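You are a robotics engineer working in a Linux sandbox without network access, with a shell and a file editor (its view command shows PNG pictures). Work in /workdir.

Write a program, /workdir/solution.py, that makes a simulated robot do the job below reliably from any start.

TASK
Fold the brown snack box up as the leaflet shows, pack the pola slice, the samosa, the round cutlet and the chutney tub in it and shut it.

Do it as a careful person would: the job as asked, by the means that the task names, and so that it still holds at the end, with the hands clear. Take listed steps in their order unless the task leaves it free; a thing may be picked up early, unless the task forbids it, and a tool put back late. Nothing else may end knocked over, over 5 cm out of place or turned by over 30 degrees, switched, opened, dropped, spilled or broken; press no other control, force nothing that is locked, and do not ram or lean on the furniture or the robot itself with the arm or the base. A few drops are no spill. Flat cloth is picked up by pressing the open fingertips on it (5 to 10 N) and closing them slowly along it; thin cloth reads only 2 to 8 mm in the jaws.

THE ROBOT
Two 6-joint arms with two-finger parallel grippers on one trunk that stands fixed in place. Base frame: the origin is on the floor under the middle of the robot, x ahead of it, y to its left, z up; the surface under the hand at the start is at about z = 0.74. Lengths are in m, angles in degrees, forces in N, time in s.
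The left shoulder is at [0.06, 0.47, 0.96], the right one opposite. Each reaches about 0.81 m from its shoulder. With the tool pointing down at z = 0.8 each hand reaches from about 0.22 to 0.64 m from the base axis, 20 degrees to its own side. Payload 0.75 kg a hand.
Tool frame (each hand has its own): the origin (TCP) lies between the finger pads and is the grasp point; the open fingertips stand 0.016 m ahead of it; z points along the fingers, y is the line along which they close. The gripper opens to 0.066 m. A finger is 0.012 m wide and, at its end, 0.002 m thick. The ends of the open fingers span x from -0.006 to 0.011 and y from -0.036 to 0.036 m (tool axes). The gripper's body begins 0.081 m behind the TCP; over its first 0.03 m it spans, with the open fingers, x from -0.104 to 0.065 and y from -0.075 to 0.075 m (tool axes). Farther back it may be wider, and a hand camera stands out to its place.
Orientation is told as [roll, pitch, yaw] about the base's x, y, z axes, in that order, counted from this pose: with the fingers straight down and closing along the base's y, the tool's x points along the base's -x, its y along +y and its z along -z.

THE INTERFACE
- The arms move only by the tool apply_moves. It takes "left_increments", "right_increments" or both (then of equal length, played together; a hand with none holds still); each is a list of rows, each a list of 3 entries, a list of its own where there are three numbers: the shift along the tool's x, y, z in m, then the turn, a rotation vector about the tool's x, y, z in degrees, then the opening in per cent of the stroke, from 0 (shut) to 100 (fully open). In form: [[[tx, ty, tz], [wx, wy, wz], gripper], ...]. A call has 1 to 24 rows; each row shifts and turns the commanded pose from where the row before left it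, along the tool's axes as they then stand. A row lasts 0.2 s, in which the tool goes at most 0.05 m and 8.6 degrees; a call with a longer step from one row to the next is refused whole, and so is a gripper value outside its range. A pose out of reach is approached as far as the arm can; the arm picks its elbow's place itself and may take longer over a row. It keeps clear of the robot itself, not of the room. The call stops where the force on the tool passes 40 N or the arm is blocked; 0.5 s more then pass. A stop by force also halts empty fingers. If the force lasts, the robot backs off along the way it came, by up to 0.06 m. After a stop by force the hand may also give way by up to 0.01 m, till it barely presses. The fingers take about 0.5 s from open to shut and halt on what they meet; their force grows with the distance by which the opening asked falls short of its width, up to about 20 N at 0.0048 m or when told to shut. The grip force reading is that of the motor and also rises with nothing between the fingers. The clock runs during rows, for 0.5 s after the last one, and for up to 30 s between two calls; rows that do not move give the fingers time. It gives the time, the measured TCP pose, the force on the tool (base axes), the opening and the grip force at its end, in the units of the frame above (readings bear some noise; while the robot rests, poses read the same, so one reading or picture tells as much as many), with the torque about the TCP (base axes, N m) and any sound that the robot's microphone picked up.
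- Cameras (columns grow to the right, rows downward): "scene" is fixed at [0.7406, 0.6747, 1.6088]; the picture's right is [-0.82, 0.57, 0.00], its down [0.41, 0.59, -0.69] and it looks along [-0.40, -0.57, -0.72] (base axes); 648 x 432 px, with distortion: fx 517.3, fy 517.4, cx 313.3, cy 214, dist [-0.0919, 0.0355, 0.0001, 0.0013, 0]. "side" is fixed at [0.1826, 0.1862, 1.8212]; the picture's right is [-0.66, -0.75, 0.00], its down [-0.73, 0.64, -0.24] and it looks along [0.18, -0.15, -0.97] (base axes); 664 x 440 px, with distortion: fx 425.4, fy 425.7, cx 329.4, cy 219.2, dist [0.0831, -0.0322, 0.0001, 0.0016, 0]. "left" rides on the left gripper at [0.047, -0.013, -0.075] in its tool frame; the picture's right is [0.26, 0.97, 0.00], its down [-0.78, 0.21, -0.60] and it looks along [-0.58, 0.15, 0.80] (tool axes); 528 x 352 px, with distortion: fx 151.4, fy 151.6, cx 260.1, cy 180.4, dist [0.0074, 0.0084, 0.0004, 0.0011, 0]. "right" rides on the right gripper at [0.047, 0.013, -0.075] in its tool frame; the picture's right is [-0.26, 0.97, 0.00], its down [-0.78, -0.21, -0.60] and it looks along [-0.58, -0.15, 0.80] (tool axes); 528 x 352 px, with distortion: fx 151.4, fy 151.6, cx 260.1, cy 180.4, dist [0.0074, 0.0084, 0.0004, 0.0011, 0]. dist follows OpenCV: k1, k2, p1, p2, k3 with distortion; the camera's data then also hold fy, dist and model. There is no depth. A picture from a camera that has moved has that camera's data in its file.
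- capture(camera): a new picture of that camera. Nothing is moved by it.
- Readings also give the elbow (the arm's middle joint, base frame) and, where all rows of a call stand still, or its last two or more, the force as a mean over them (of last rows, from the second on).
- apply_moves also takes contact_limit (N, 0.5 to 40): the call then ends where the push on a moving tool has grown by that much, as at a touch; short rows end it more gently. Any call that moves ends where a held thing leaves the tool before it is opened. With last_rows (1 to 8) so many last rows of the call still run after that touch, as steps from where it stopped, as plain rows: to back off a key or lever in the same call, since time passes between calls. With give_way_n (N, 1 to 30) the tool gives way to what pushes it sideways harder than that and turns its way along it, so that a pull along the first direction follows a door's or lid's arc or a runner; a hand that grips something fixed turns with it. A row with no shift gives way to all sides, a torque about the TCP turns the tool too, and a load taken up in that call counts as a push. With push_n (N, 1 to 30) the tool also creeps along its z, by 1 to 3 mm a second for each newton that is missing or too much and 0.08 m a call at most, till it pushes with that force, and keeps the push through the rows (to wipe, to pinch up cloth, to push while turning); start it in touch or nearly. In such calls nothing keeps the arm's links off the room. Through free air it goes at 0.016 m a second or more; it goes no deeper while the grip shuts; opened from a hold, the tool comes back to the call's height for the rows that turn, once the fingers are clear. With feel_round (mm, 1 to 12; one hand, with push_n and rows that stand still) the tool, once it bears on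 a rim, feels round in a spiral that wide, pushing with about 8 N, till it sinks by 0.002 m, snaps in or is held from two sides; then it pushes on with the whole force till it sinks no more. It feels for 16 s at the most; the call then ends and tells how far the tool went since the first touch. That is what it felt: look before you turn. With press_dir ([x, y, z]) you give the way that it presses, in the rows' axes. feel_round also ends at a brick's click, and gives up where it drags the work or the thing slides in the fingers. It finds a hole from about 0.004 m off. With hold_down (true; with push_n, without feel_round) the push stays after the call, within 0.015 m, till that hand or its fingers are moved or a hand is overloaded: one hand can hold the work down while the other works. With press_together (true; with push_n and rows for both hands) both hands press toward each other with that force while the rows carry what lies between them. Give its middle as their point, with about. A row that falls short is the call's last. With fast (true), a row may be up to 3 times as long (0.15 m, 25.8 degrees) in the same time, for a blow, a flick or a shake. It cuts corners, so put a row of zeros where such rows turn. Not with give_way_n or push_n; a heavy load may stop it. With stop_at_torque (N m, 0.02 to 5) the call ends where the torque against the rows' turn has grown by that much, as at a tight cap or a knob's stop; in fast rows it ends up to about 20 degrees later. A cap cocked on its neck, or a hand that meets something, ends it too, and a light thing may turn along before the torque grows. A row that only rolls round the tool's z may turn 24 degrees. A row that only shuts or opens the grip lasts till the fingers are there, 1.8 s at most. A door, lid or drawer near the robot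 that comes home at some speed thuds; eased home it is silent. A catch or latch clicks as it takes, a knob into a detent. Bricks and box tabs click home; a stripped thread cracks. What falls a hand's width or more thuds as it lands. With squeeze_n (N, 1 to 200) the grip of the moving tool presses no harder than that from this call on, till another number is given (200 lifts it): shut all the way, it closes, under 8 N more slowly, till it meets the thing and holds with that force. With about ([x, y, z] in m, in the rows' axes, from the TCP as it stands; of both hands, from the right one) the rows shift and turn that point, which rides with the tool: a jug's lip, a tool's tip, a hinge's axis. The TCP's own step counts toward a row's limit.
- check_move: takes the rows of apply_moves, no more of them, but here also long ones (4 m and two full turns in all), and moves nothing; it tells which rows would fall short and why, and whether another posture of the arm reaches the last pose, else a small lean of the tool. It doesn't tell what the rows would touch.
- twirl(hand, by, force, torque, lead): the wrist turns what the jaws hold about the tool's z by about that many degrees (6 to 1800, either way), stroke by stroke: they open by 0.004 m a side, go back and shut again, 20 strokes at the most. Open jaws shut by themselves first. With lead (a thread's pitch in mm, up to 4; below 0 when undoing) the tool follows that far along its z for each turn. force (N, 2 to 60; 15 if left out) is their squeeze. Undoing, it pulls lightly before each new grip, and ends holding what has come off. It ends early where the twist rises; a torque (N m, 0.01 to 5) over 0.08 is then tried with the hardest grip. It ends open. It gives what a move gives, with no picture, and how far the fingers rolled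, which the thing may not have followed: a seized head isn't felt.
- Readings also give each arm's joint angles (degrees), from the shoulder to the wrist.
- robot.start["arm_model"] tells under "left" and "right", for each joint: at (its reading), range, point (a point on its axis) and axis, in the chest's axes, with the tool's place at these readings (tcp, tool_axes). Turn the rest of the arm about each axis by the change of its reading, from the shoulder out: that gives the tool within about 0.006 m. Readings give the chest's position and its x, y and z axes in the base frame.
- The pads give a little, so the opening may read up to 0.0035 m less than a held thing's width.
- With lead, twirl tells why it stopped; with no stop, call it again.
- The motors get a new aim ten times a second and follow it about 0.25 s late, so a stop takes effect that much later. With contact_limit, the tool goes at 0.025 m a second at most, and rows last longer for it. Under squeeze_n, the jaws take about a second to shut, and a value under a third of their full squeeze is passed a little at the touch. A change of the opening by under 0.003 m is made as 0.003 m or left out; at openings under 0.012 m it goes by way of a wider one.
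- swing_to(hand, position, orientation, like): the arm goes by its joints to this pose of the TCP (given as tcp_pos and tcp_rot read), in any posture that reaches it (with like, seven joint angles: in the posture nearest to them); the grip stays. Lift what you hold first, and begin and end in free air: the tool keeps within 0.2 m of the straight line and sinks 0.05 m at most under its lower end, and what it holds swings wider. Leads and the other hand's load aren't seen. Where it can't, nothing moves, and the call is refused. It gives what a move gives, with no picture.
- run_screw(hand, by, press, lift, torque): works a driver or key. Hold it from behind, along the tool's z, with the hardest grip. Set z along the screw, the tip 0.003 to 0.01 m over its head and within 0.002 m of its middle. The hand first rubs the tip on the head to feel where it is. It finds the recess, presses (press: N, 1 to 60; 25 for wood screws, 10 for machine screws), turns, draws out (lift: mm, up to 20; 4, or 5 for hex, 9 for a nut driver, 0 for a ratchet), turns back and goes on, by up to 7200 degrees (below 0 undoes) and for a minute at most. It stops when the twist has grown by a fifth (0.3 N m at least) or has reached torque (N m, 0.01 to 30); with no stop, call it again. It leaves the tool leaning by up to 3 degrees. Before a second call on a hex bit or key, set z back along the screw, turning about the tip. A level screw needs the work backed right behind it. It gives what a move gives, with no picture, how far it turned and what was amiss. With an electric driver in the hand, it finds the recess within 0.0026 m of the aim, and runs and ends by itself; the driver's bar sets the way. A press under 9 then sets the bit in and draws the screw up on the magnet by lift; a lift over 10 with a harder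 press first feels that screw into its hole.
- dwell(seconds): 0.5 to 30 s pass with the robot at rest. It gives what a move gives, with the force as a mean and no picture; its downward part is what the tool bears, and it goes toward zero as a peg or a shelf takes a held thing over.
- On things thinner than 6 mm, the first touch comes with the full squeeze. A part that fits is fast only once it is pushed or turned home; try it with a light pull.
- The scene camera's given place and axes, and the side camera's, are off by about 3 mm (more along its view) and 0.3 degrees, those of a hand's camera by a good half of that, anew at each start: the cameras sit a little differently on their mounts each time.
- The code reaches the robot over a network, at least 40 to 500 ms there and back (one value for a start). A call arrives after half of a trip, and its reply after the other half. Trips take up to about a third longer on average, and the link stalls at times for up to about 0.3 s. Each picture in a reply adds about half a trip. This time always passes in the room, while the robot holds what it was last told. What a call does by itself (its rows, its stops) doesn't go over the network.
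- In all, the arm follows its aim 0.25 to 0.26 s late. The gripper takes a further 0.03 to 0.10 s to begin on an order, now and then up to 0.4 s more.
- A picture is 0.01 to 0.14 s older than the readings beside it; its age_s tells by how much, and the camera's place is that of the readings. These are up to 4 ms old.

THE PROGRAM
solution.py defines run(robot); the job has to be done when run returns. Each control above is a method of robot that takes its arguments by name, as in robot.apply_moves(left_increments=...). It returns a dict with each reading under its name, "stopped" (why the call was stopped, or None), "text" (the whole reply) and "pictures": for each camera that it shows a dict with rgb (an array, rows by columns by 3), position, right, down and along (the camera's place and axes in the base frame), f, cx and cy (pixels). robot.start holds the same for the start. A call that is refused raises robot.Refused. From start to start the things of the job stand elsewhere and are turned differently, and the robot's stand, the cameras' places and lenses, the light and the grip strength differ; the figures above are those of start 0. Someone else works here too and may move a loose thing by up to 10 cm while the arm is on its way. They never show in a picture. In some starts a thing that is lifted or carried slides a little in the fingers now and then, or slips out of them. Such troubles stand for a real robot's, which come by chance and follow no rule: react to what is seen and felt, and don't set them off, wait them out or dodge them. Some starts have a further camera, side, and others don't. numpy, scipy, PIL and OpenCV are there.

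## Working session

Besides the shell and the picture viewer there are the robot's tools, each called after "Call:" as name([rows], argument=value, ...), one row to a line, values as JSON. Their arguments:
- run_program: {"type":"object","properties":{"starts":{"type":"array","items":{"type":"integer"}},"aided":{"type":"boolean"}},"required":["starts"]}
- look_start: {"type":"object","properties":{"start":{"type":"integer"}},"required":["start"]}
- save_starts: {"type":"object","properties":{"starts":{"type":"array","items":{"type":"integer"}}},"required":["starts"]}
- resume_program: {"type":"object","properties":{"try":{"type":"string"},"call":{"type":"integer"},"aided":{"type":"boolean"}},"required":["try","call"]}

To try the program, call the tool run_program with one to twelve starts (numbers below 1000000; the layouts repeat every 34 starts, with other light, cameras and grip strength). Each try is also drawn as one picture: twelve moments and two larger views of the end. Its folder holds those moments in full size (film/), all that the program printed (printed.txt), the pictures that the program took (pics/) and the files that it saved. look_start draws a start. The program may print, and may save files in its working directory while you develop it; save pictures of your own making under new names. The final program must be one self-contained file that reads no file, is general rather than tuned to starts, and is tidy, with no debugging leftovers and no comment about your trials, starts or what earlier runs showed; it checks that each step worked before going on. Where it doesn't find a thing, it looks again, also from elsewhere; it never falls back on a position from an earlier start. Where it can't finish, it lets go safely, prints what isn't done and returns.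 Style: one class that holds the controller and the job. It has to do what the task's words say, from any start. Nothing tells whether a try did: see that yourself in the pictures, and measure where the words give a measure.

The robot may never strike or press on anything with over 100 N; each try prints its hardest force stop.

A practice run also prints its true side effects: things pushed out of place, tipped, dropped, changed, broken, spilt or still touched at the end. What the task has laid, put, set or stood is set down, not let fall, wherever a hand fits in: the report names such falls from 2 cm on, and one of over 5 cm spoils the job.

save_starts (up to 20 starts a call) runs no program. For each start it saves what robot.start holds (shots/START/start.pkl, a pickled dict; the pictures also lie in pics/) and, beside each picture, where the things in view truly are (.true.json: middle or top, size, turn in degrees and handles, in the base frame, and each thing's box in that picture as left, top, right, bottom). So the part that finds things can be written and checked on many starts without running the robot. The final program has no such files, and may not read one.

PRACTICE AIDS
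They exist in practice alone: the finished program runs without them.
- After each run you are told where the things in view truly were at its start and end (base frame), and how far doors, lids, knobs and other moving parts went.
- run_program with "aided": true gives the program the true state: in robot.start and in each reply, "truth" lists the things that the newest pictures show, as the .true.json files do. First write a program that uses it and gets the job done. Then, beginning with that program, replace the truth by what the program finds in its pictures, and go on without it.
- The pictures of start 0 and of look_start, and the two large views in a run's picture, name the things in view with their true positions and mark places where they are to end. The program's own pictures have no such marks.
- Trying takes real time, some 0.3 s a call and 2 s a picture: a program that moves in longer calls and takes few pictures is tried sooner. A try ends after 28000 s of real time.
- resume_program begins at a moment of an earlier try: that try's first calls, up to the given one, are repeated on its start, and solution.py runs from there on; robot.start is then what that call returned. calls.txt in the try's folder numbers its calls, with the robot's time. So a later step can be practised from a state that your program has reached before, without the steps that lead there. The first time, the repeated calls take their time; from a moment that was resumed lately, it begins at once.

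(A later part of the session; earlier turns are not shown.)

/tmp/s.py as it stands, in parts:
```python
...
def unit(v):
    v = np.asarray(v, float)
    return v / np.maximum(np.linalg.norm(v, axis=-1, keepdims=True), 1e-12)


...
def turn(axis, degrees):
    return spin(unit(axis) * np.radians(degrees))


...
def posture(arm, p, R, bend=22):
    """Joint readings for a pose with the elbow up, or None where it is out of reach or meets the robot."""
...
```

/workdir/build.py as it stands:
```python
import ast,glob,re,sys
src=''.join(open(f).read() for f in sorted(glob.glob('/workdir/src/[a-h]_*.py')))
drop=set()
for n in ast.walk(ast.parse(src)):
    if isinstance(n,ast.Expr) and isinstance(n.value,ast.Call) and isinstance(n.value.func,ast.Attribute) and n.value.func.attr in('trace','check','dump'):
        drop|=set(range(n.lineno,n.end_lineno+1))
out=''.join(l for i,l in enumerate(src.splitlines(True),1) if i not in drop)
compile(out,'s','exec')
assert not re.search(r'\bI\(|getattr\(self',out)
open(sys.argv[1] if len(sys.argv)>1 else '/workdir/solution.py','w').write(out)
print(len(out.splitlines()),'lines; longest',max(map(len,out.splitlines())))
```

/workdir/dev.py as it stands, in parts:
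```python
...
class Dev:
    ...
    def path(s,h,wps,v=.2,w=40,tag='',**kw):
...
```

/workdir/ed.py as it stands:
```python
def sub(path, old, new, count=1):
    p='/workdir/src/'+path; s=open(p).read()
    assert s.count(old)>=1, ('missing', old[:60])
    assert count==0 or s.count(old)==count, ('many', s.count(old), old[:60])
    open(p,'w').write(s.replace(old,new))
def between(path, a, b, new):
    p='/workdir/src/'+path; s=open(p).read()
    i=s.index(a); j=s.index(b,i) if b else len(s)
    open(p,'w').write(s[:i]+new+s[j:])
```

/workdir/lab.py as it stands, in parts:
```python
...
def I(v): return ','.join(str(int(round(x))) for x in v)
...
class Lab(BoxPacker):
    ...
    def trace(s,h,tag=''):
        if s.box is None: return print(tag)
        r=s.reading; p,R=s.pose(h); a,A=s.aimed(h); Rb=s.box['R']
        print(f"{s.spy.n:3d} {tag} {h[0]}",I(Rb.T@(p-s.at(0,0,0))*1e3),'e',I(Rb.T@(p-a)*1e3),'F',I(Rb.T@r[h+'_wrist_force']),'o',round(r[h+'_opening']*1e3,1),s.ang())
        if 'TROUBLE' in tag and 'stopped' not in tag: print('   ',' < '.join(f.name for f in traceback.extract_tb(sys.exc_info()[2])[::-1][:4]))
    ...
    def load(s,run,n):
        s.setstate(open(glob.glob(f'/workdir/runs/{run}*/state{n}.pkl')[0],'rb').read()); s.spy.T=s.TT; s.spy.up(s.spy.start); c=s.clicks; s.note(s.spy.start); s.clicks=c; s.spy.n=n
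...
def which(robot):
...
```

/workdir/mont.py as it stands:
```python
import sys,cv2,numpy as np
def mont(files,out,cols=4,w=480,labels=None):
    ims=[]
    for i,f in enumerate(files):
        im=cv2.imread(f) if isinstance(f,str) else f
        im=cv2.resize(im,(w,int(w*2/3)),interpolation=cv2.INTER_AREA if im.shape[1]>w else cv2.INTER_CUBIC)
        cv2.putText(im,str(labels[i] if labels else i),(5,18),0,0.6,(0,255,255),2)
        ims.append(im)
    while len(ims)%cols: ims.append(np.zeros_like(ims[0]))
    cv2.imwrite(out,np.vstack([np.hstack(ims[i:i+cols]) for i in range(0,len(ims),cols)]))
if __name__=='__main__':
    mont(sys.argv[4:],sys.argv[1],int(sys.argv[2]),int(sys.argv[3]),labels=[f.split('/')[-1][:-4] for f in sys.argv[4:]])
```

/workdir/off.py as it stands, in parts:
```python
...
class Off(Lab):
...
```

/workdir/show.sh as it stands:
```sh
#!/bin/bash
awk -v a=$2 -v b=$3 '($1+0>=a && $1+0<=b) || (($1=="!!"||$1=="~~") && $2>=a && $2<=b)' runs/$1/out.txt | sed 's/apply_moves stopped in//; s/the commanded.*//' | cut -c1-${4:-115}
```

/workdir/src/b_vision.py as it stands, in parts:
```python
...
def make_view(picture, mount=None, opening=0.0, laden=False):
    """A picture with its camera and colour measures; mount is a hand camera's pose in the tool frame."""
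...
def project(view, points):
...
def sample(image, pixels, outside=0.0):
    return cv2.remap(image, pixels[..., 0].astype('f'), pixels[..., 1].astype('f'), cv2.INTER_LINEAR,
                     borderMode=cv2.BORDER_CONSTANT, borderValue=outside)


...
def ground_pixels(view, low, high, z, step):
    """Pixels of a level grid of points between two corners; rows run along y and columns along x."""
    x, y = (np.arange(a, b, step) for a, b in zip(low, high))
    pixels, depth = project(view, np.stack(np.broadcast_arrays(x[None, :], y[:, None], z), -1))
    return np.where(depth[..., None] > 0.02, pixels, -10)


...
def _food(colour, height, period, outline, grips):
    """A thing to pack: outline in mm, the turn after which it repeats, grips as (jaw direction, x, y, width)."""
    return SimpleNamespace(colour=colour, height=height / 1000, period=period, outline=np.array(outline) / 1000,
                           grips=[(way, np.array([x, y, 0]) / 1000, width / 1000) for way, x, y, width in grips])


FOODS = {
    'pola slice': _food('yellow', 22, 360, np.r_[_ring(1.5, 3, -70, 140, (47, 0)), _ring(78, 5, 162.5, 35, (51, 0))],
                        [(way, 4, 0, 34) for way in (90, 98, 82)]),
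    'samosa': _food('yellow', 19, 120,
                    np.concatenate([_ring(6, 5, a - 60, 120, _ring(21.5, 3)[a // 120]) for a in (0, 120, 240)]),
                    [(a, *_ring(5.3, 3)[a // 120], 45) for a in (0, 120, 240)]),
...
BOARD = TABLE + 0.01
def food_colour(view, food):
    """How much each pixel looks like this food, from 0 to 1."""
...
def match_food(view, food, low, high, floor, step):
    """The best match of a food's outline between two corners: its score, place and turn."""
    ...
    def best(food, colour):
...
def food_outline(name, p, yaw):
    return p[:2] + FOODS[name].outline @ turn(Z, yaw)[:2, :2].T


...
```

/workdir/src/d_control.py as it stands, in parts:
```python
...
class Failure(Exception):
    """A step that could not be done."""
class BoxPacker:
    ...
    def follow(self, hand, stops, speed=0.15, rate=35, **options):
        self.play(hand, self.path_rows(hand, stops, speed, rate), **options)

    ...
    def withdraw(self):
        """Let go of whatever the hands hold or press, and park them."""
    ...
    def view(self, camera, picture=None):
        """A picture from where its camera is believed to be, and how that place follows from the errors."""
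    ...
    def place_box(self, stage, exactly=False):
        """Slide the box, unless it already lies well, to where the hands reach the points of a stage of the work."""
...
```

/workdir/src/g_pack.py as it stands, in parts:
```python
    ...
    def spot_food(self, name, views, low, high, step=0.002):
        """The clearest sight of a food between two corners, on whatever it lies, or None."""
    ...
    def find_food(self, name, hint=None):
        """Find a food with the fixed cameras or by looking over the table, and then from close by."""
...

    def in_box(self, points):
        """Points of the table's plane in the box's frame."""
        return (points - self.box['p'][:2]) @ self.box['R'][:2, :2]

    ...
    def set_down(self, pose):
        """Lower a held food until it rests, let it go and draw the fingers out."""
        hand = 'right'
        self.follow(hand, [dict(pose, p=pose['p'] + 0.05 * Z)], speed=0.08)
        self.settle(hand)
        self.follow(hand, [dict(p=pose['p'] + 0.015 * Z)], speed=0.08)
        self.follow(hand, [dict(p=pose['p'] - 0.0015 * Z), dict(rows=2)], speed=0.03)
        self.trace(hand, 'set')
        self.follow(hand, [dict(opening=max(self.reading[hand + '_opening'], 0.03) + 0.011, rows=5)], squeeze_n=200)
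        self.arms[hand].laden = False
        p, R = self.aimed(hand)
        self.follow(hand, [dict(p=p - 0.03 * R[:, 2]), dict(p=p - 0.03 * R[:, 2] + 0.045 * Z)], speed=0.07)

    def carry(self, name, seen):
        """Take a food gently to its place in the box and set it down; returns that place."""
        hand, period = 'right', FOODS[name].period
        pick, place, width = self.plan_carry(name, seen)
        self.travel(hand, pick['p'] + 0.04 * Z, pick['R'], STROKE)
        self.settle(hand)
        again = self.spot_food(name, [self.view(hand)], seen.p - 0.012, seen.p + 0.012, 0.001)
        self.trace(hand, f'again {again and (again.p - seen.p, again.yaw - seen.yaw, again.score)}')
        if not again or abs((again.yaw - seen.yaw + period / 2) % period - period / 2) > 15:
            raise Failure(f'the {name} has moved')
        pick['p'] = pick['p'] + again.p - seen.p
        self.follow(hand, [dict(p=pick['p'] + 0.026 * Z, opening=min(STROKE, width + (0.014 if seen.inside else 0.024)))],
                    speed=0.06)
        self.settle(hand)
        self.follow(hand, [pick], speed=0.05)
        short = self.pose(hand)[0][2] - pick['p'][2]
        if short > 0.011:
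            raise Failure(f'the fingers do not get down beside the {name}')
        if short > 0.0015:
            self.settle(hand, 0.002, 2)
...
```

```bash
cd /workdir && grep -E "again" runs/134_start32/out.txt | cut -c1-110; ls runs/134_start32/pics | grep png | grep right | tr '\n' ' '; sed -n 341,366p src/b_vision.py
```

```text
787 again (array([ 0.004, -0.011,  0.   ]), -3, 0.7497634291648865) r 138,-238,70 e -1,2,0 F 0,0,-2 o 65.7 
815 again (array([ 0.003, -0.01 ,  0.   ]), -3, 0.7604289650917053) r 135,-222,74 e 0,1,4 F -5,-2,2 o 66.0 
850 again None r 139,-225,70 e 1,1,0 F 5,1,-1 o 65.5 
861 again (array([ 0.005, -0.009,  0.   ]), -3, 0.7646253108978271) r 136,-221,70 e 0,0,0 F 6,1,-2 o 65.5 
889 again (array([ 0.005, -0.011,  0.   ]), -3, 0.7561426758766174) r 130,-231,71 e -2,1,1 F -1,0,-2 o 66.0 
920 again None r 134,-222,71 e 0,-1,1 F -1,0,-2 o 66.0 
927 again None r 136,-228,70 e 1,-1,0 F 0,1,1 o 66.0 
934 again None r 134,-222,70 e 0,-1,0 F 1,-1,1 o 66.0 
838_right.png 842_right.png 849_right.png 857_right.png 870_right.png 877_right.png 890_right.png 901_right.png 905_right.png 912_right.png 916_right.png 923_right.png 933_right.png 944_right.png 951_right.png 963_right.png 976_right.png 983_right.png 987_right.png 990_right.png 994_right.png 997_right.png def match_food(view, food, low, high, floor, step):
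    """The best match of a food's outline between two corners: its score, place and turn."""
    half = int(0.07 / step)
    low, high = np.array(low[:2]) - half * step, np.array(high[:2]) + (half + 1) * step
    colour = sample(food_colour(view, food), ground_pixels(view, low, high, floor + 0.9 * food.height, step))

    def best(food, colour):
        found = []
        for yaw in range(0, food.period, 3 if step < 0.002 else 8):
            corners = (food.outline @ turn(Z, yaw)[:2, :2].T / step + half) * 16
            inside = cv2.fillConvexPoly(np.zeros((2 * half + 1,) * 2, 'u1'), corners.astype(np.int32), 1, shift=4)
            ring = (inside == 0) & (cv2.distanceTransform(1 - inside, cv2.DIST_L2, 5) < 0.016 / step)
            scores = cv2.matchTemplate(colour, ((inside - 0.6 * ring) / inside.sum()).astype('f'), cv2.TM_CCORR)
            found.append(cv2.minMaxLoc(scores)[1::2] + (yaw,))
        return max(found)

    for _ in range(3):
        score, (column, row), yaw = best(food, colour)
        around = np.pad(colour, half // 3)[row:row + 2 * (half + half // 3), column:column + 2 * (half + half // 3)]
        if all(best(rival, around)[0] < score for rival in FOODS.values()
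               if rival.colour == food.colour and rival is not food):
            return SimpleNamespace(score=score, p=np.r_[low + (np.array([column, row]) + half) * step, floor], yaw=yaw)
        cv2.circle(colour, (column + half, row + half), int(0.04 / step), 0, -1)
    return SimpleNamespace(score=0.0, p=np.r_[low, floor], yaw=0)
```

```bash
cd /workdir && python3 mont.py v/m.png 2 700 runs/134_start32/pics/{842,849,912,916}_right.png && grep -E "seen|again" runs/128_start*/out.txt runs/127_start*/out.txt | grep -A1 "seen pola" | grep again | sed -E 's/runs\///; s/.out.txt-[0-9]+ again .array//; s/ r .*//' | cut -c1-70 | head -32
```

```text
128_start23/out.txt:722 again (array([ 0.001, -0.001,  0.   ]), 0, 0.9
128_start23/out.txt:748 again (array([-0.001, -0.   ,  0.   ]), 2, 0.9
128_start24/out.txt:710 again (array([-0.001, -0.001,  0.   ]), 0, 0.9
128_start26/out.txt:752 again (array([-0.001,  0.   ,  0.   ]), -3, 0.
128_start26/out.txt:783 again (array([0., 0., 0.]), 0, 0.9509838223457
128_start26/out.txt:814 again (array([-0.001, -0.001,  0.   ]), -2, 0.
128_start27/out.txt:741 again (array([0.   , 0.001, 0.   ]), -3, 0.942
128_start28/out.txt:697 again (array([0.   , 0.001, 0.   ]), 2, 0.9575
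128_start30/out.txt:687 again (array([-0.001,  0.   ,  0.   ]), 2, 0.9
128_start30/out.txt:730 again (array([0.001, 0.002, 0.   ]), 2, 0.9569
128_start30/out.txt:763 again (array([-0.001,  0.003,  0.   ]), 2, 0.9
128_start31/out.txt:673 again (array([-0.001, -0.001,  0.   ]), -1, 0.
128_start32/out.txt:790 again (array([0., 0., 0.]), -3, 0.926295816898
128_start32/out.txt:816 again (array([0., 0., 0.]), -4, 0.926386892795
128_start32/out.txt:848 again (array([-0.001, -0.001,  0.   ]), -4, 0.
128_start32/out.txt:878 again (array([0.001, 0.002, 0.   ]), 2, 0.9435
128_start6/out.txt:718 again (array([-0.001,  0.   ,  0.   ]), 2, 0.94
128_start6/out.txt:748 again (array([-0.001, -0.001,  0.   ]), 2, 0.95
127_start10/out.txt:629 again (array([0.   , 0.002, 0.   ]), -1, 0.957
127_start11/out.txt:752 again (array([0.   , 0.002, 0.   ]), -1, 0.958
127_start11/out.txt:777 again (array([0., 0., 0.]), 4, 0.9644767642021
127_start12/out.txt:719 again (array([0.001, 0.002, 0.   ]), -5, 0.951
127_start14/out.txt:716 again (array([0.   , 0.002, 0.   ]), -4, 0.955
127_start15/out.txt:735 again (array([0.001, 0.001, 0.   ]), 5, 0.9529
127_start18/out.txt:705 again (array([-0.001,  0.001,  0.   ]), 1, 0.9
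127_start19/out.txt:704 again (array([-0.002,  0.002,  0.   ]), 5, 0.9
127_start20/out.txt:787 again (array([-0.001, -0.001,  0.   ]), 1, 0.9
127_start22/out.txt:824 again (array([-0.001,  0.   ,  0.   ]), -1, 0.
```

View /workdir/v/m.png

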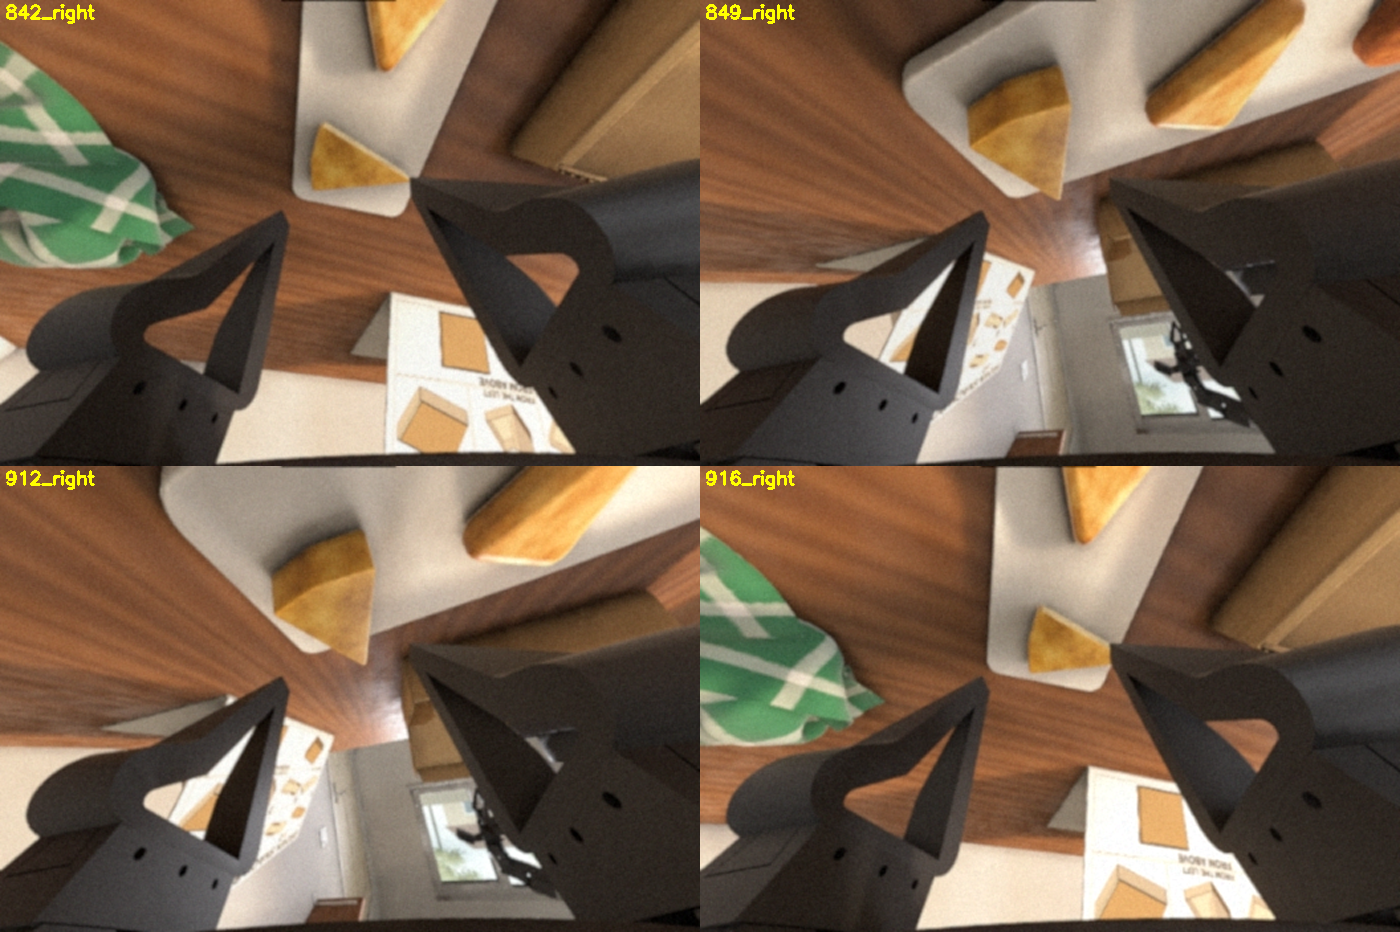

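```bash
cd /workdir && cat off.py; cat runs/134_start32/pics/849_right.json | head -c 600; echo; grep -E "^(84[0-9]|91[0-9]) " runs/134_start32/calls.txt | cut -c1-60 | grep capture; ls runs/134_start32/pics | grep -v right | head -5
```

```text
from lab import *
class Off(Lab):
    def __init__(s,run,n):
        s.setstate(open(glob.glob(f'/workdir/runs/{run}*/state{n}.pkl')[0],'rb').read())
{"position": [0.537, -0.2539, 0.8438], "right": [-0.9653, 0.2228, 0.1365], "down": [0.1923, 0.2518, 0.9485], "along": [0.1769, 0.9418, -0.286], "f": 151.4, "cx": 260.1, "cy": 180.4, "fy": 151.6, "dist": [0.0074, 0.0084, 0.0004, 0.0011, 0], "model": "radial", "age_s": 0.023}
840 1469.3 s capture
841 1469.7 s capture
843 1471.8 s capture
913 1573.9 s capture
834_scene.json
834_scene.png
839_scene.json
839_scene.png
840_side.json
```

```bash
cd /workdir && cat > /tmp/e.py <<'EOF'
import sys; sys.path.insert(0,'/workdir')
from ed import *
between('b_vision.py','def match_food(','    def best(food, colour):', '''def match_food(view, food, low, high, floor, step):
    """The best match of a food's outline between two corners: its score, place and turn.

    Where its place is about known, the sides that face the camera are counted in."""
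    half, low, high = int(0.07 / step), np.array(low[:2]), np.array(high[:2])
    camera = view['position'][:2] - (low + high) / 2
    skirt = food.skirt * (max(high - low) < 0.11) / (view['position'][2] - floor)
    low, high = low - half * step, high + (half + 1) * step
    colour = sample(food_colour(view, food), ground_pixels(view, low, high, floor + 0.9 * food.height, step))

''')
sub('b_vision.py','''            corners = (food.outline @ turn(Z, yaw)[:2, :2].T / step + half) * 16
            inside = cv2.fillConvexPoly(np.zeros((2 * half + 1,) * 2, 'u1'), corners.astype(np.int32), 1, shift=4)
''','''            top = food.outline @ turn(Z, yaw)[:2, :2].T
            corners = cv2.convexHull(((np.r_[top, top + skirt * (camera - top)] / step + half) * 16).astype(np.int32))
            inside = cv2.fillConvexPoly(np.zeros((2 * half + 1,) * 2, 'u1'), corners, 1, shift=4)
''')
sub('b_vision.py','period=period, outline','period=period, skirt=0.0, outline')
EOF
python3 /tmp/e.py; cat > tfood.py <<'EOF'
from off import *
import json
from PIL import Image
def pic(run,n):
    d=json.load(open(f'runs/{run}/pics/{n}_right.json')); d={k:(np.array(v) if isinstance(v,list) else v) for k,v in d.items()}
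    d['rgb']=np.array(Image.open(f'runs/{run}/pics/{n}_right.png').convert('RGB')); return d
def getview(s,run,n):
    P=pic(run,n); arm=s.arms['right']; arm.laden=False; s.reading={'right_opening':.066}
    v=make_view(P,arm.mount,.066,False); q=posture(arm,*v['tool'],0)
    if q is not None: arm.q=q
    return s.view('right',P)
if __name__=='__main__':
    s=Off('128_start32',772); F=FOODS['pola slice']
    for n in (842,849,912,916,923,983,987):
        v=getview(s,'134_start32',n); out=[]
        for sk in (0,.01,.016,.02):
            F.skirt=sk; c=np.array([.548,-.155]); m=match_food(v,F,c-.025,c+.025,BOARD,.001); out.append(f'{I(m.p[:2]*1e3)} {m.yaw} {m.score:.2f}')
        print(n,I(v['position']*1e3),' | '.join(out))
EOF
python3 tfood.py
```

```text
842 509,-184,927 554,-170 93 0.91 | 554,-170 93 0.88 | 554,-170 93 0.87 | 555,-171 96 0.86
849 538,-257,843 558,-180 93 0.74 | 535,-130 117 0.01 | 453,-250 0 0.00 | 453,-250 0 0.00
912 541,-240,842 453,-250 0 0.00 | 453,-250 0 0.00 | 453,-250 0 0.00 | 453,-250 0 0.00
916 506,-184,916 555,-153 96 0.87 | 555,-154 96 0.83 | 556,-154 96 0.82 | 556,-154 96 0.80
923 538,-236,842 559,-163 93 0.76 | 453,-250 0 0.00 | 453,-250 0 0.00 | 453,-250 0 0.00
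983 545,-243,843 453,-250 0 0.00 | 453,-250 0 0.00 | 453,-250 0 0.00 | 453,-250 0 0.00
987 509,-185,915 550,-159 105 0.87 | 551,-159 105 0.84 | 551,-159 105 0.82 | 552,-159 105 0.80
```

```bash
cd /workdir && cat > /tmp/t.py <<'EOF'
import sys; sys.path.insert(0,'/workdir')
from tfood import *
s=Off('128_start32',772); F=FOODS['pola slice']; ims=[]
for n,p,yaw in ((842,(.554,-.170),93),(849,(.554,-.170),93),(912,(.555,-.153),96)):
    v=getview(s,'134_start32',n); lo=np.array(p)-.08; hi=lo+.16
    px=ground_pixels(v,lo,hi,BOARD+.9*F.height,.0005)
    rgb=np.dstack([sample(v['rgb'][...,i].astype('f'),px) for i in (2,1,0)]).clip(0,255).astype('u1').copy()
    c=cv2.cvtColor((sample(food_colour(v,F),px)*255).astype('u1'),cv2.COLOR_GRAY2BGR)
    o=((food_outline('pola slice',np.array(p),yaw)-lo)/.0005).astype(np.int32)
    for im in (rgb,c): cv2.polylines(im,[o],True,(0,0,255),1)
    ims.append(np.vstack([rgb,c]))
cv2.imwrite('v/m.png',np.hstack(ims))
EOF
python3 /tmp/t.py
```

```text
(no output)
```

View /workdir/v/m.png

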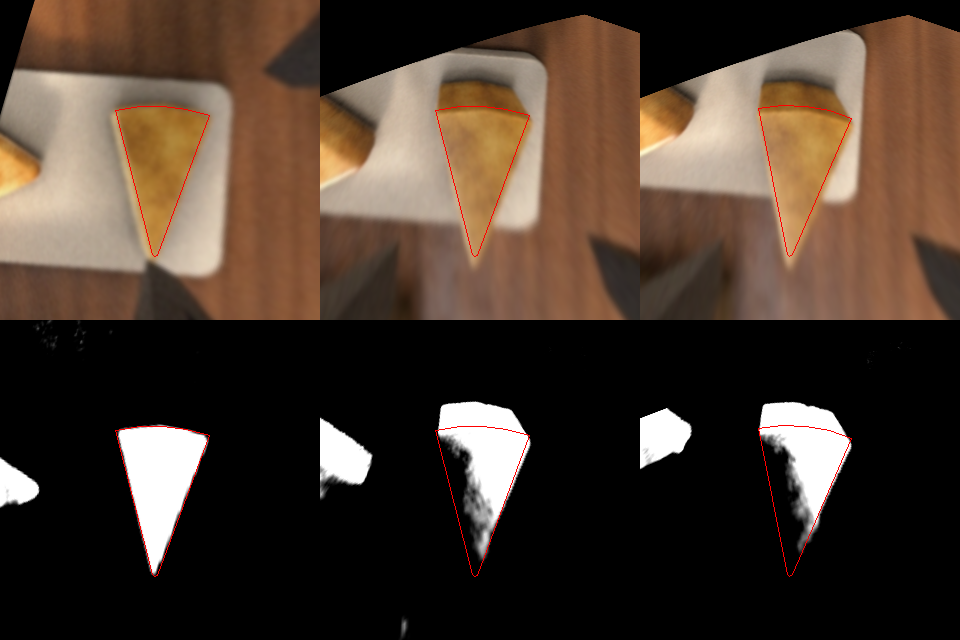

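```bash
cd /workdir && python3 - <<'EOF'
import re,glob,numpy as np
for f in sorted(glob.glob('runs/12[78]*/out.txt')):
    name=None; out=[]
    for l in open(f):
        m=re.match(r'== packing the (\w+)',l)
        if m: name=m[1][:2]
        m=re.search(r'again \(array\(\[(.*?)\]\), (\S+), (\S+)\)',l)
        if m: d=np.array(eval('['+m[1]+']'))*1e3; cur=f"{name}:{np.hypot(d[0],d[1]):.0f},{float(m[3]):.2f}"; out.append(cur)
        if 'again None' in l: out.append(name+':None')
        m=re.match(r'\d+ grip r .* o (\S+)',l)
        if m and name: out[-1]+=f"({float(m[1]):.0f})"
    print(f[5:-8].replace('start',''),' '.join(out))
EOF
```

```text
127_10 po:2,0.96(32) sa:0,0.82(44) ro:None ro:1,0.90(49) ch:1,0.82(43)
127_11 po:2,0.96(35) po:0,0.96(34) sa:2,0.85(44) ro:0,0.88(48) ch:1,0.89(43)
127_12 po:2,0.95(32) sa:1,0.80(45) ro:1,0.87(48) ch:0,0.90(43)
127_13 
127_14 po:2,0.96(33) sa:1,0.79(44) ro:1,0.87(49) ch:1,0.86(43)
127_15 po:1,0.95(32) sa:2,0.82(44) ro:2,0.87(49) ch:1,0.81(43)
127_18 po:1,0.94(32) sa:1,0.81(44) ro:1,0.85(48) ch:1,0.81(43)
127_19 po:3,0.93(33) sa:0,0.78(44) ro:2,0.85(48) ch:0,0.85(43)
127_20 po:1,0.96(34) sa:1,0.78(44) ro:0,0.86(48) ch:1,0.87(43)
127_22 po:1,0.94(34) sa:1,0.79(44) ro:None ro:1,0.80(48) ch:1,0.71(43)
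128_23 po:1,0.95(34) po:1,0.95(33) sa:2,0.76(44) ro:0,0.85(49) ch:1,0.87(43)
128_24 po:1,0.93(32) sa:3,0.78(44) ro:1,0.88(49) ch:1,0.87(43)
128_26 po:1,0.96(34) po:0,0.95(35) po:1,0.95(34) sa:1,0.81(44) ro:1,0.86(49) ch:1,0.81(43)
128_27 po:1,0.94(32) sa:1,0.81(44) ro:1,0.90(49) ch:1,0.83(43)
128_28 po:1,0.96(33) sa:1,0.81(44) ro:1,0.86(49) ch:0,0.84(43)
128_29 
128_30 po:1,0.96(32) po:2,0.96(34) po:3,0.95(32) sa:1,0.81(44) ro:1,0.88(49) ch:3,0.85(43)
128_31 po:1,0.96(32) sa:3,0.81(44) ro:1,0.89(49) ch:1,0.88(43)
128_32 po:0,0.93(33) po:0,0.93(36) po:1,0.94(34) po:2,0.94(35) sa:1,0.80(44) ro:1,0.82(49) ro:2,0.78(44) ro:2,0.76(48) ch:0,0.85(43)
128_6 po:1,0.95(36) po:1,0.95(31) sa:1,0.82(44) ro:0,0.89(49) ch:1,0.90(43)
```

```bash
cd /workdir && cat > /tmp/e.py <<'EOF'
import sys; sys.path.insert(0,'/workdir')
from ed import *
between('b_vision.py','def match_food(','    def best(food, colour):', '''def food_cover(view, name, p, yaw):
    """The share of a food's top that shows its colour, if it lies there."""
    food = FOODS[name]
    points = np.concatenate([p[:2] + share * (food_outline(name, p, yaw) - p[:2]) for share in (0.2, 0.5, 0.8)])
    pixels = project(view, np.c_[points, np.full(len(points), p[2] + 0.9 * food.height)])[0][None]
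    return sample(food_colour(view, food), pixels).mean()


def match_food(view, food, low, high, floor, step):
    """The best match of a food's outline between two corners: its score, place and turn."""
    half = int(0.07 / step)
    low, high = np.array(low[:2]) - half * step, np.array(high[:2]) + (half + 1) * step
    colour = sample(food_colour(view, food), ground_pixels(view, low, high, floor + 0.9 * food.height, step))

''')
sub('b_vision.py','''            top = food.outline @ turn(Z, yaw)[:2, :2].T
            corners = cv2.convexHull(((np.r_[top, top + skirt * (camera - top)] / step + half) * 16).astype(np.int32))
            inside = cv2.fillConvexPoly(np.zeros((2 * half + 1,) * 2, 'u1'), corners, 1, shift=4)
''','''            corners = (food.outline @ turn(Z, yaw)[:2, :2].T / step + half) * 16
            inside = cv2.fillConvexPoly(np.zeros((2 * half + 1,) * 2, 'u1'), corners.astype(np.int32), 1, shift=4)
''')
sub('b_vision.py','period=period, skirt=0.0, outline','period=period, outline')
sub('g_pack.py','''    def in_box(self, points):''','''    def food_shift(self, name, seen):
        """Make sure from right above a food that it still lies as seen; a steep view also tells by how much that is off."""
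        view, period = self.view('right'), FOODS[name].period
        if unit(view['position'] - seen.p)[2] < 0.77:
            again = food_cover(view, name, seen.p, seen.yaw) > 0.4 and seen
        else:
            again = self.spot_food(name, [view], seen.p - 0.012, seen.p + 0.012, 0.001)
        self.trace('right', f'again {again and (again.p - seen.p, again.yaw - seen.yaw, again.score)} {unit(view["position"] - seen.p)[2]:.2f}')
        if not again or abs((again.yaw - seen.yaw + period / 2) % period - period / 2) > 15:
            raise Failure(f'the {name} has moved')
        return again.p - seen.p

    def in_box(self, points):''')
between('g_pack.py',"        again = self.spot_food(name, [self.view(hand)], seen.p - 0.012","        self.follow(hand, [dict(p=pick['p'] + 0.026","        pick['p'] = pick['p'] + self.food_shift(name, seen)\n")
sub('g_pack.py',"hand, period = 'right', FOODS[name].period\n        pick","hand = 'right'\n        pick")
EOF
python3 /tmp/e.py; cat > /tmp/t.py <<'EOF'
import sys; sys.path.insert(0,'/workdir')
from tfood import *
s=Off('128_start32',772)
for n,p,yaw in ((842,(.554,-.170),93),(849,(.554,-.170),93),(912,(.555,-.153),96),(983,(.55,-.159),105)):
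    v=getview(s,'134_start32',n); p=np.r_[p,BOARD]
    print(n,round(unit(v['position']-p)[2],2),[round(float(food_cover(v,'pola slice',p+d,yaw)),2) for d in (0*X,.02*X,-.02*X,.03*Y,-.03*Y,-.08*X)])
EOF
python3 /tmp/t.py; grep dump runs/128_start26/out.txt | sed -n 8p
cat > solution.py <<'EOF'
import sys; sys.path.insert(0,'/workdir')
from lab import *
import lab
class T(Lab):
    def plan_carry(s,name,seen):
        pick,place,width=super().plan_carry(name,seen)
        if not hasattr(s,'home'): s.home=seen.p.copy()
        return pick,dict(pick,p=pick['p']+(s.home-seen.p)*[1,1,0]),width
def run(robot):
    s=T(robot,*which(robot))
    F=FOODS['pola slice']; s.place_box('packing')
    for rep in range(5):
        for x,w in ((-4,38),(2,34),(7,32)):
            F.grips=[(way,np.array([x,0,0])/1000,w/1000) for way in (90,98,82)]
            print('== grip',x)
            try:
                seen=s.find_food('pola slice',getattr(s,'home',None)); s.carry('pola slice',seen)
            except Failure as e:
                print('TROUBLE',e); s.withdraw()
EOF
```

```text
842 0.97 [1.0, 0.32, 0.26, 0.61, 0.38, 0.33]
849 0.72 [0.66, 0.34, 0.11, 0.23, 0.52, 0.56]
912 0.72 [0.58, 0.34, 0.1, 0.18, 0.45, 0.45]
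983 0.74 [0.41, 0.33, 0.05, 0.02, 0.3, 0.58]
dump 730 step 8 real 1597s
```

```bash
cd /workdir && sed -i 's/seen.p, seen.yaw) > 0.4 and seen/seen.p, seen.yaw) > 0.3 and seen/' src/g_pack.py
```

```text
(no output)
```

Call:
resume_program(try="runs/128_start26", call=730, aided=true)

```text
start 26: the program ran to its end; ended at 1753 s after 402 calls; force stops 1, the hardest at 40 N; side effects: none; picture: runs/135_start26/film.png
truly, at the start (base frame, m): brown snack box middle [0.439, 0.092, 0.741], turned 12.0 degrees; pola slice middle [0.559, -0.199, 0.761], turned -86.0 degrees; brown snack box inside top [0.438, 0.094, 0.743], turned 12.0 degrees; samosa middle [0.476, -0.205, 0.759], turned -86.0 degrees; round cutlet middle [0.392, -0.21, 0.759], turned 94.0 degrees; chutney tub middle [0.309, -0.215, 0.761], turned -86.0 degrees; brown snack box left side middle [0.321, 0.067, 0.741], turned to 0.0 degrees (shut 90.0, open 0.0); small white board middle [0.434, -0.207, 0.745], turned -86.0 degrees; brown snack box left back ear middle [0.295, 0.19, 0.741], turned to 0.0 degrees (shut 90.0, open 0.0); brown snack box left front ear middle [0.347, -0.058, 0.741], turned to -0.0 degrees (shut 90.0, open 0.0); brown snack box back wall middle [0.412, 0.215, 0.741], turned to -0.0 degrees (shut 90.0, open 0.0); brown snack box front wall middle [0.465, -0.031, 0.741], turned to -0.0 degrees (shut 90.0, open 0.0); brown snack box wall top middle [0.471, -0.058, 0.741], turned to -0.0 degrees (shut 90.0, open 0.0); brown snack box inner wall middle [0.476, -0.084, 0.741], turned to 0.0 degrees (shut 90.0, open 0.0); brown snack box right side middle [0.557, 0.117, 0.741], turned to 0.0 degrees (shut 90.0, open 0.0); brown snack box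 right back ear middle [0.53, 0.24, 0.741], turned to 0.0 degrees (shut 90.0, open 0.0)
truly, at the end (base frame, m): brown snack box middle [0.385, 0.037, 0.741], turned 0.0 degrees; pola slice middle [0.562, -0.198, 0.761], turned -80.0 degrees; brown snack box inside top [0.385, 0.039, 0.743], turned 0.0 degrees; samosa middle [0.477, -0.204, 0.759], turned -86.0 degrees; round cutlet middle [0.393, -0.209, 0.759], turned 94.0 degrees; chutney tub middle [0.31, -0.215, 0.761], turned -86.0 degrees; small white board middle [0.436, -0.207, 0.745], turned -86.0 degrees; green napkin middle [0.638, -0.414, 0.763], its own corners [[0.653, -0.417, 0.741], [0.671, -0.31, 0.741], [0.606, -0.345, 0.754], [0.621, -0.533, 0.741]], 23% lying open; brown snack box wall top middle [0.385, -0.062, 0.79], turned to 80.1 degrees (shut 90.0, open 0.0); brown snack box front wall middle [0.386, -0.065, 0.766], turned to 89.5 degrees (shut 90.0, open 0.0); brown snack box inner wall middle [0.385, -0.058, 0.767], turned to 98.9 degrees (shut 90.0, open 0.0); brown snack box right side middle [0.481, 0.038, 0.766], turned to 90.1 degrees (shut 90.0, open 0.0); brown snack box lid flap middle [0.382, 0.347, 0.884], turned to 57.5 degrees (shut 90.0, open 0.0); brown snack box left front ear middle [0.318, -0.062, 0.766], turned to 89.6 degrees (shut 90.0, open 0.0); snack box leaflet middle [0.75, 0.047, 0.873], turned -82.0 degrees; brown snack box left lid wing middle [0.291, 0.255, 0.833], turned to 88.7 degrees (shut 90.0, open 0.0)
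truly, parts that move: brown snack box left side turns from 90 (shut) to 0 (open) degrees: 0 at the start, 0 to 149.1 on the way, 88.9 at the end; brown snack box left back ear turns from 90 (shut) to 0 (open) degrees: 0 at the start, -32.6 to 156.9 on the way, 89.3 at the end; brown snack box left front ear turns from 90 (shut) to 0 (open) degrees: -0 at the start, -32 to 153.6 on the way, 89.6 at the end; brown snack box back wall turns from 90 (shut) to 0 (open) degrees: -0 at the start, -1.6 to 87.3 on the way, 31.4 at the end; brown snack box front wall turns from 90 (shut) to 0 (open) degrees: -0 at the start, -0.2 to 90.6 on the way, 89.5 at the end; brown snack box wall top turns from 90 (shut) to 0 (open) degrees: -0 at the start, -1 to 98.2 on the way, 80.1 at the end; brown snack box inner wall turns from 90 (shut) to 0 (open) degrees: 0 at the start, -0.1 to 110.6 on the way, 98.9 at the end; brown snack box right side turns from 90 (shut) to 0 (open) degrees: 0 at the start, 0 to 155.7 on the way, 90.1 at the end
```

```bash
cd /workdir && grep -E "==|grip|!!|set|TROUBLE|~~" runs/135_start26/out.txt | sed 's/; the commanded.*//; s/apply_moves stopped in//; s/ F .* o / o /' | cut -c1-70 | tr '\n' ' ' | sed 's/==/\n/g'; tail -3 runs/135_start26/printed.txt
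```

```text
734 grip near side 0 (-1, 0) l -99,-4,37 e -2,-1,-2 o 2.2 T=409,61,6 
 grip -4 761 grip r 177,-255,27 e 1,0,-1 o 37.3  774 set r 176,-256,28 e 0,1,1 o 37.3  
 grip 2 790 grip r 174,-247,26 e -1,3,-2 o 31.5  801 set r 172,-253,27 e -3,0,0 o 31.5  
 grip 7 822 grip r 171,-251,25 e -2,-1,-2 o 33.1     !! 824  row 4 (right hand): the held thing left the tool TROUBLE the right arm was stopped 
 grip -4 845 grip r 173,-271,27 e -1,2,-1 o 37.1  858 set r 171,-259,28 e -1,0,2 o 37.1  
 grip 2 871 grip r 170,-254,27 e -3,-2,-1 o 32.2     !! 873  row 4 (right hand): the held thing left the tool TROUBLE the right arm was stopped 
 grip 7 887 grip r 186,-270,28 e 4,0,1 o 31.7  898 set r 179,-246,31 e 5,3,5 o 31.5  
 grip -4 909 grip r 176,-256,25 e -2,-1,-3 o 36.7  922 set r 169,-260,27 e -2,0,0 o 36.0  
 grip 2 941 grip r 170,-254,25 e 1,-1,-3 o 33.9  951 set r 173,-253,26 e -3,-1,-1 o 33.7  
 grip 7 970 grip r 177,-245,27 e 3,3,0 o 29.8  980 set r 176,-250,29 e 2,-2,3 o 29.8  
 grip -4 1000 grip r 177,-260,28 e 0,1,0 o 34.2  1010 set r 166,-260,29 e -4,0,2 o 34.2  
 grip 2 1029 grip r 166,-256,27 e 1,-1,-2 o 33.8     !! 1031  row 4 (right hand): the held thing left the tool TROUBLE the right arm was stopped 
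 grip 7 1044 grip r 178,-269,27 e 3,0,-1 o 32.6     !! 1046  row 4 (right hand): the held thing left the tool TROUBLE the right arm was stopped 
 grip -4 1067 grip r 176,-298,25 e -2,-1,-3 o 37.2  1079 set r 176,-258,26 e -1,0,-1 o 37.1  
 grip 2 1097 grip r 174,-250,26 e 0,-1,-3 o 33.5  1107 set r 173,-252,25 e -1,0,-1 o 33.5  
 grip 7 1120 grip r 172,-246,28 e 0,1,0 o 30.6  1130 set r 175,-248,28 e 2,0,2 o 30.6  
```

```bash
cd /workdir && sed -i 's/\[(way, 4, 0, 34) for way/[(way, -3, 0, 38) for way/' src/b_vision.py && python3 build.py && python3 -c "
import solution; print('ok')" && cat src/f_lid.py
```

```text
2005 lines; longest 130
ok
    # ------------------------------------------------------------ back wall and lid

    def raise_lid(self, goal=94):
        """Take the near wing by its faces and pull the back wall and the lid up with it."""
        def grip(back, flip, lean, height=0.02, pull=0.0):
            box = dict(self.box, back=back, lid=0)
            point = in_plane(crease_frame(box, 'near wing', -0.01), 0.003, height)
            R = turn(box['R'][:, 0], 0.55 * back + lean) @ jaws_across(
                crease_frame(dict(box, back=0), 'near wing'), 0, flip, 0)
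            return pressing(tip_at(point, R), point, pull * panel_frames(box)['lid'][0][:, 1])

        hand, way = 'left', np.linspace(self.box['back'], goal, 13)
        style = self.style(hand, lambda *style: [grip(way[0], *style, 0.065)] + [grip(back, *style) for back in way[::4]],
                           (0, 8, -8))
        if style is None:
            raise Failure('the lid is out of reach')
        self.approach(hand, grip(way[0], *style, 0.065), 0.05)
        self.unsure['back'] = [dict(back=back, lid=-2) for back in np.arange(0, 60, 1.5)]
        self.follow(hand, [grip(way[0], *style, 0.05), grip(way[0], *style), dict(opening=0, rows=7)], speed=0.08, squeeze_n=7)
        self.trace(hand, f'grip {style}')
        self.follow(hand, [grip(back, *style, pull=1.0) for back in way[1:]] + [dict(rows=14)], speed=0.08)
        self.trace(hand, 'raised')
        self.follow(hand, [grip(back, *style) for back in np.linspace(goal, 42, 7)[1:]], speed=0.08)
        self.let_go(hand, 0.05, 0.055)
        self.trace(hand, 'off')
        self.lift_off('right')
        self.look(hand, 'scene')

    def stop_box(self, hand, name, look):
        """Stand the fingers on the table against the front or back wall, so that the box cannot slide."""
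        def pose(flip, lean, off=0.0, up=0.0, force=0.0):
            crease = crease_frame(self.box, name)
            R = turn(crease.axis, -28) @ jaws_across(crease_frame(self.box, 'near side'), lean, flip, 0)
            point = in_plane(crease, 0.0105 + off, up - CARD / 2)
            return pressing(tip_at(point, R), point, -force * Z)

        style = self.style(hand, lambda *style: [pose(*style, 0.015, 0.07), pose(*style)], (0,))
        if style is None:
            raise Failure(f'the {name} wall is out of reach')
        if look:
            self.approach(hand, pose(*style, 0.015, 0.07), 0.06)
        else:
            self.travel(hand, pose(*style, 0.015, 0.07)['p'], pose(*style)['R'], 0.06)
        self.follow(hand, [pose(*style, 0.012, 0.02)], speed=0.08)
        self.follow(hand, [pose(*style, 0, 0.005)], speed=0.04)
        self.settle(hand)
        self.follow(hand, [pose(*style), dict(pose(*style, force=12), rows=3)], speed=0.04)
        self.trace(hand, 'stop')

    def push_lid(self, goal=68):
        """Push the lid over from behind with the left hand, while the right one keeps the box from sliding.

        Toward the end the left hand leans well back, which leaves room for the right one."""
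        def pose(back, lid, flip, lean, off=0.0, force=0.0):
            R, t = panel_frames(dict(self.box, back=back, lid=lid))['lid']
            late = np.clip((back + lid - 120) / 35, 0, 1)
            tool = turn(self.box['R'][:, 0], -25 - late * more) @ jaws_across(crease_frame(self.box, 'near side'), lean, flip, 0)
            end = t + R @ [0, 0.345, -CARD / 2]
            behind = np.clip((105 - back - lid) / 40, 0, 1)
            point = ((1 - behind) * (t + R @ [0, 0.25 - 0.015 * late, -CARD / 2 - 0.003])
                     + behind * (end + 0.03 * tool[:, 2] + 0.014 * np.cross(self.box['R'][:, 0], tool[:, 2])))
            point = point + off * self.box['R'][:, 1]
            return pressing(dict(p=point - tool @ [0.003, 0, 0.016], R=tool), point, force * R[:, 2])

        if self.box['back'] + self.box['lid'] < 138:
            self.stop_box('right', 'front', True)
        back, lid = self.box['back'], self.box['lid']
        upright = np.clip(back + lid - 75, 32, 48)
        rising = [(angle, min(lid, 90 + upright - angle)) for angle in np.linspace(back, 90, 7)]
        rising += [(90, angle) for angle in np.linspace(rising[-1][1], upright, 5)[1:]]
        sinking = [(90, angle) for angle in np.linspace(upright, goal, 7)[1:]]
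        if back + lid >= 138:
            rising, sinking = [(back, lid)], [(90, max(goal, back + lid - 90))]
        for more in (17, 12, 7):
            style = self.style('left', lambda *style: [pose(back, lid, *style, 0.025)]
                               + [pose(*fold, *style) for fold in (rising + sinking)[::-3][::-1]], (0,))
            if style:
                break
        else:
            raise Failure('the lid is out of reach')
        start = pose(back, lid, *style, 0.025)
        self.travel('left', start['p'], start['R'], 0.06)
        self.lid_unsure()
        self.follow('left', [pose(*fold, *style, force=1) for fold in rising], speed=0.06)
        self.trace('left', f'risen {style} {more}')
        if self.arms['right'].load.any():
            self.lift_off('right')
            self.follow('right', [dict(p=self.aimed('right')[0] - 0.1 * self.box['R'][:, 1])])
        self.follow('left', [pose(*fold, *style, force=1) for fold in sinking], speed=0.06)
        self.trace('left', 'pushed')
        self.box.update(back=90, lid=goal - 4)

    def lid_unsure(self):
        self.unsure = dict(back=LID_FOLDS)
        self.may_be('tuck', 45, 90, 5)

    def on_lid(self, total, tilt, force, flip, lean):
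        """One fingertip on the lid near its end, with the back wall and the lid folded this far together."""
        R, t = panel_frames(dict(self.box, back=86.5, lid=total - 86.5))['lid']
        point, tool = t + R @ [0, 0.316, -CARD / 2], jaws_across(crease_frame(self.box, 'front'), tilt, flip, lean)
        return dict(pressing(tip_at(point, tool, -flip * 0.027), point, -force * Z), opening=0.054, rows=3)

    def tuck_in(self):
        """Take the lid over from the left hand, curl its tuck in behind the front wall and press it shut."""
        def astride(total, tuck, flip, lean, off=0.0, push=0.0):
            """One fingertip on the lid near its end and the other on the tuck's outer face."""
            frames = panel_frames(dict(self.box, back=85.5, lid=total - 85.5, tuck=tuck))
            (R, t), (R_tuck, t_tuck), crease = frames['lid'], frames['tuck'], crease_frame(self.box, 'front')
            inner = t + R @ [0, 0.316, -CARD / 2 - off]
            outer = t_tuck + R_tuck @ [0, np.interp(total, [163, 170], [0.368, 0.362]), -CARD / 2 - off]
            span = outer - inner
            tool = jaws_across(crease, np.degrees(np.arctan2(span[2], span @ crease.out)), flip, lean)
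            return dict(pressing(tip_at((inner + outer) / 2, tool), outer, 0.7 * (off == 0) * R[:, 2] - push * R[:, 1]),
                        opening=np.linalg.norm(span))

        hand, total, tuck = 'right', self.box['back'] + self.box['lid'], self.box['tuck']
        style = self.style(hand, lambda *style: [astride(total, tuck, *style, 0.02), astride(161, 103, *style),
                                                 astride(171, 100, *style), self.on_lid(180, 0, 0, *style)])
        if style is None:
            raise Failure('the tuck is out of reach')
        over = astride(total, tuck, *style, 0.03)
        self.unsure = dict(back=[dict(back=back, lid=total - back) for back in (76, 83, 90) for total in range(138, 171, 2)])
        try:
            self.approach(hand, dict(over, p=over['p'] + 0.03 * crease_frame(self.box, 'front').out))
        finally:
            self.lid_unsure()
        total, tuck = self.box['back'] + self.box['lid'], self.box['tuck']
        self.follow(hand, [astride(total, tuck, *style, 0.012)], speed=0.06)
        self.settle(hand)
        self.follow(hand, [astride(angle, tuck, *style) for angle in np.linspace(total, 158, 4)], speed=0.04)
        self.trace(hand, f'astride {style}')
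        p, R = self.aimed('left')
        self.follow('left', [dict(p=p - 0.03 * R[:, 2], load=np.zeros(6)),
                             dict(p=p - 0.03 * R[:, 2] + 0.1 * self.box['R'][:, 1])])
        self.stop_box('left', 'back', False)
        for t in (0.25, 0.5, 0.75, 1):
            self.keep_on(hand, astride(158 + 3 * t, tuck + t * (104 - tuck), *style, push=3 * t), rate=20)
            self.trace(hand, 'tuck')
        for total in (163, 165, 168, 171):
            self.keep_on(hand, astride(total, 104 - 0.5 * (total - 161), *style, push=3))
            self.trace(hand, f'down {total}')
        for stop in ((172, -25, 1), (174, -10, 2), (178, 0, 3)):
            self.keep_on(hand, self.on_lid(*stop, *style))
            self.trace(hand, f'press {stop}')
        self.press_home(style)

    def press_lid(self):
        """Press down a lid whose tuck is already behind the front wall."""
        total = self.box['back'] + self.box['lid']
        style = self.style('right', lambda *style: [self.on_lid(angle, 0, 0, *style) for angle in (total - 10, 181)])
        if style is None:
            raise Failure('the lid is out of reach')
        self.approach('right', self.on_lid(total - 10, 0, 0, *style))
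        self.lid_unsure()
        self.press_home(style)

    def press_home(self, style):
        """Press ever harder till the fingertip is down at the height of the shut lid, and take both hands off."""
        hand = 'right'
        for force in (4, 8, 12):
            self.keep_on(hand, dict(self.on_lid(181, 0, force, *style), rows=8))
            self.trace(hand, f'home {force}')
            if (home := self.pose(hand)[0][2] < self.aimed(hand)[0][2] + 0.002):
                break
        self.follow(hand, [dict(rows=10)])
        self.lift_off('left')
        self.lift_off(hand)
        self.box.update(back=87, lid=93, tuck=87)
        if not home:
            raise Failure('the lid does not go right down')
```

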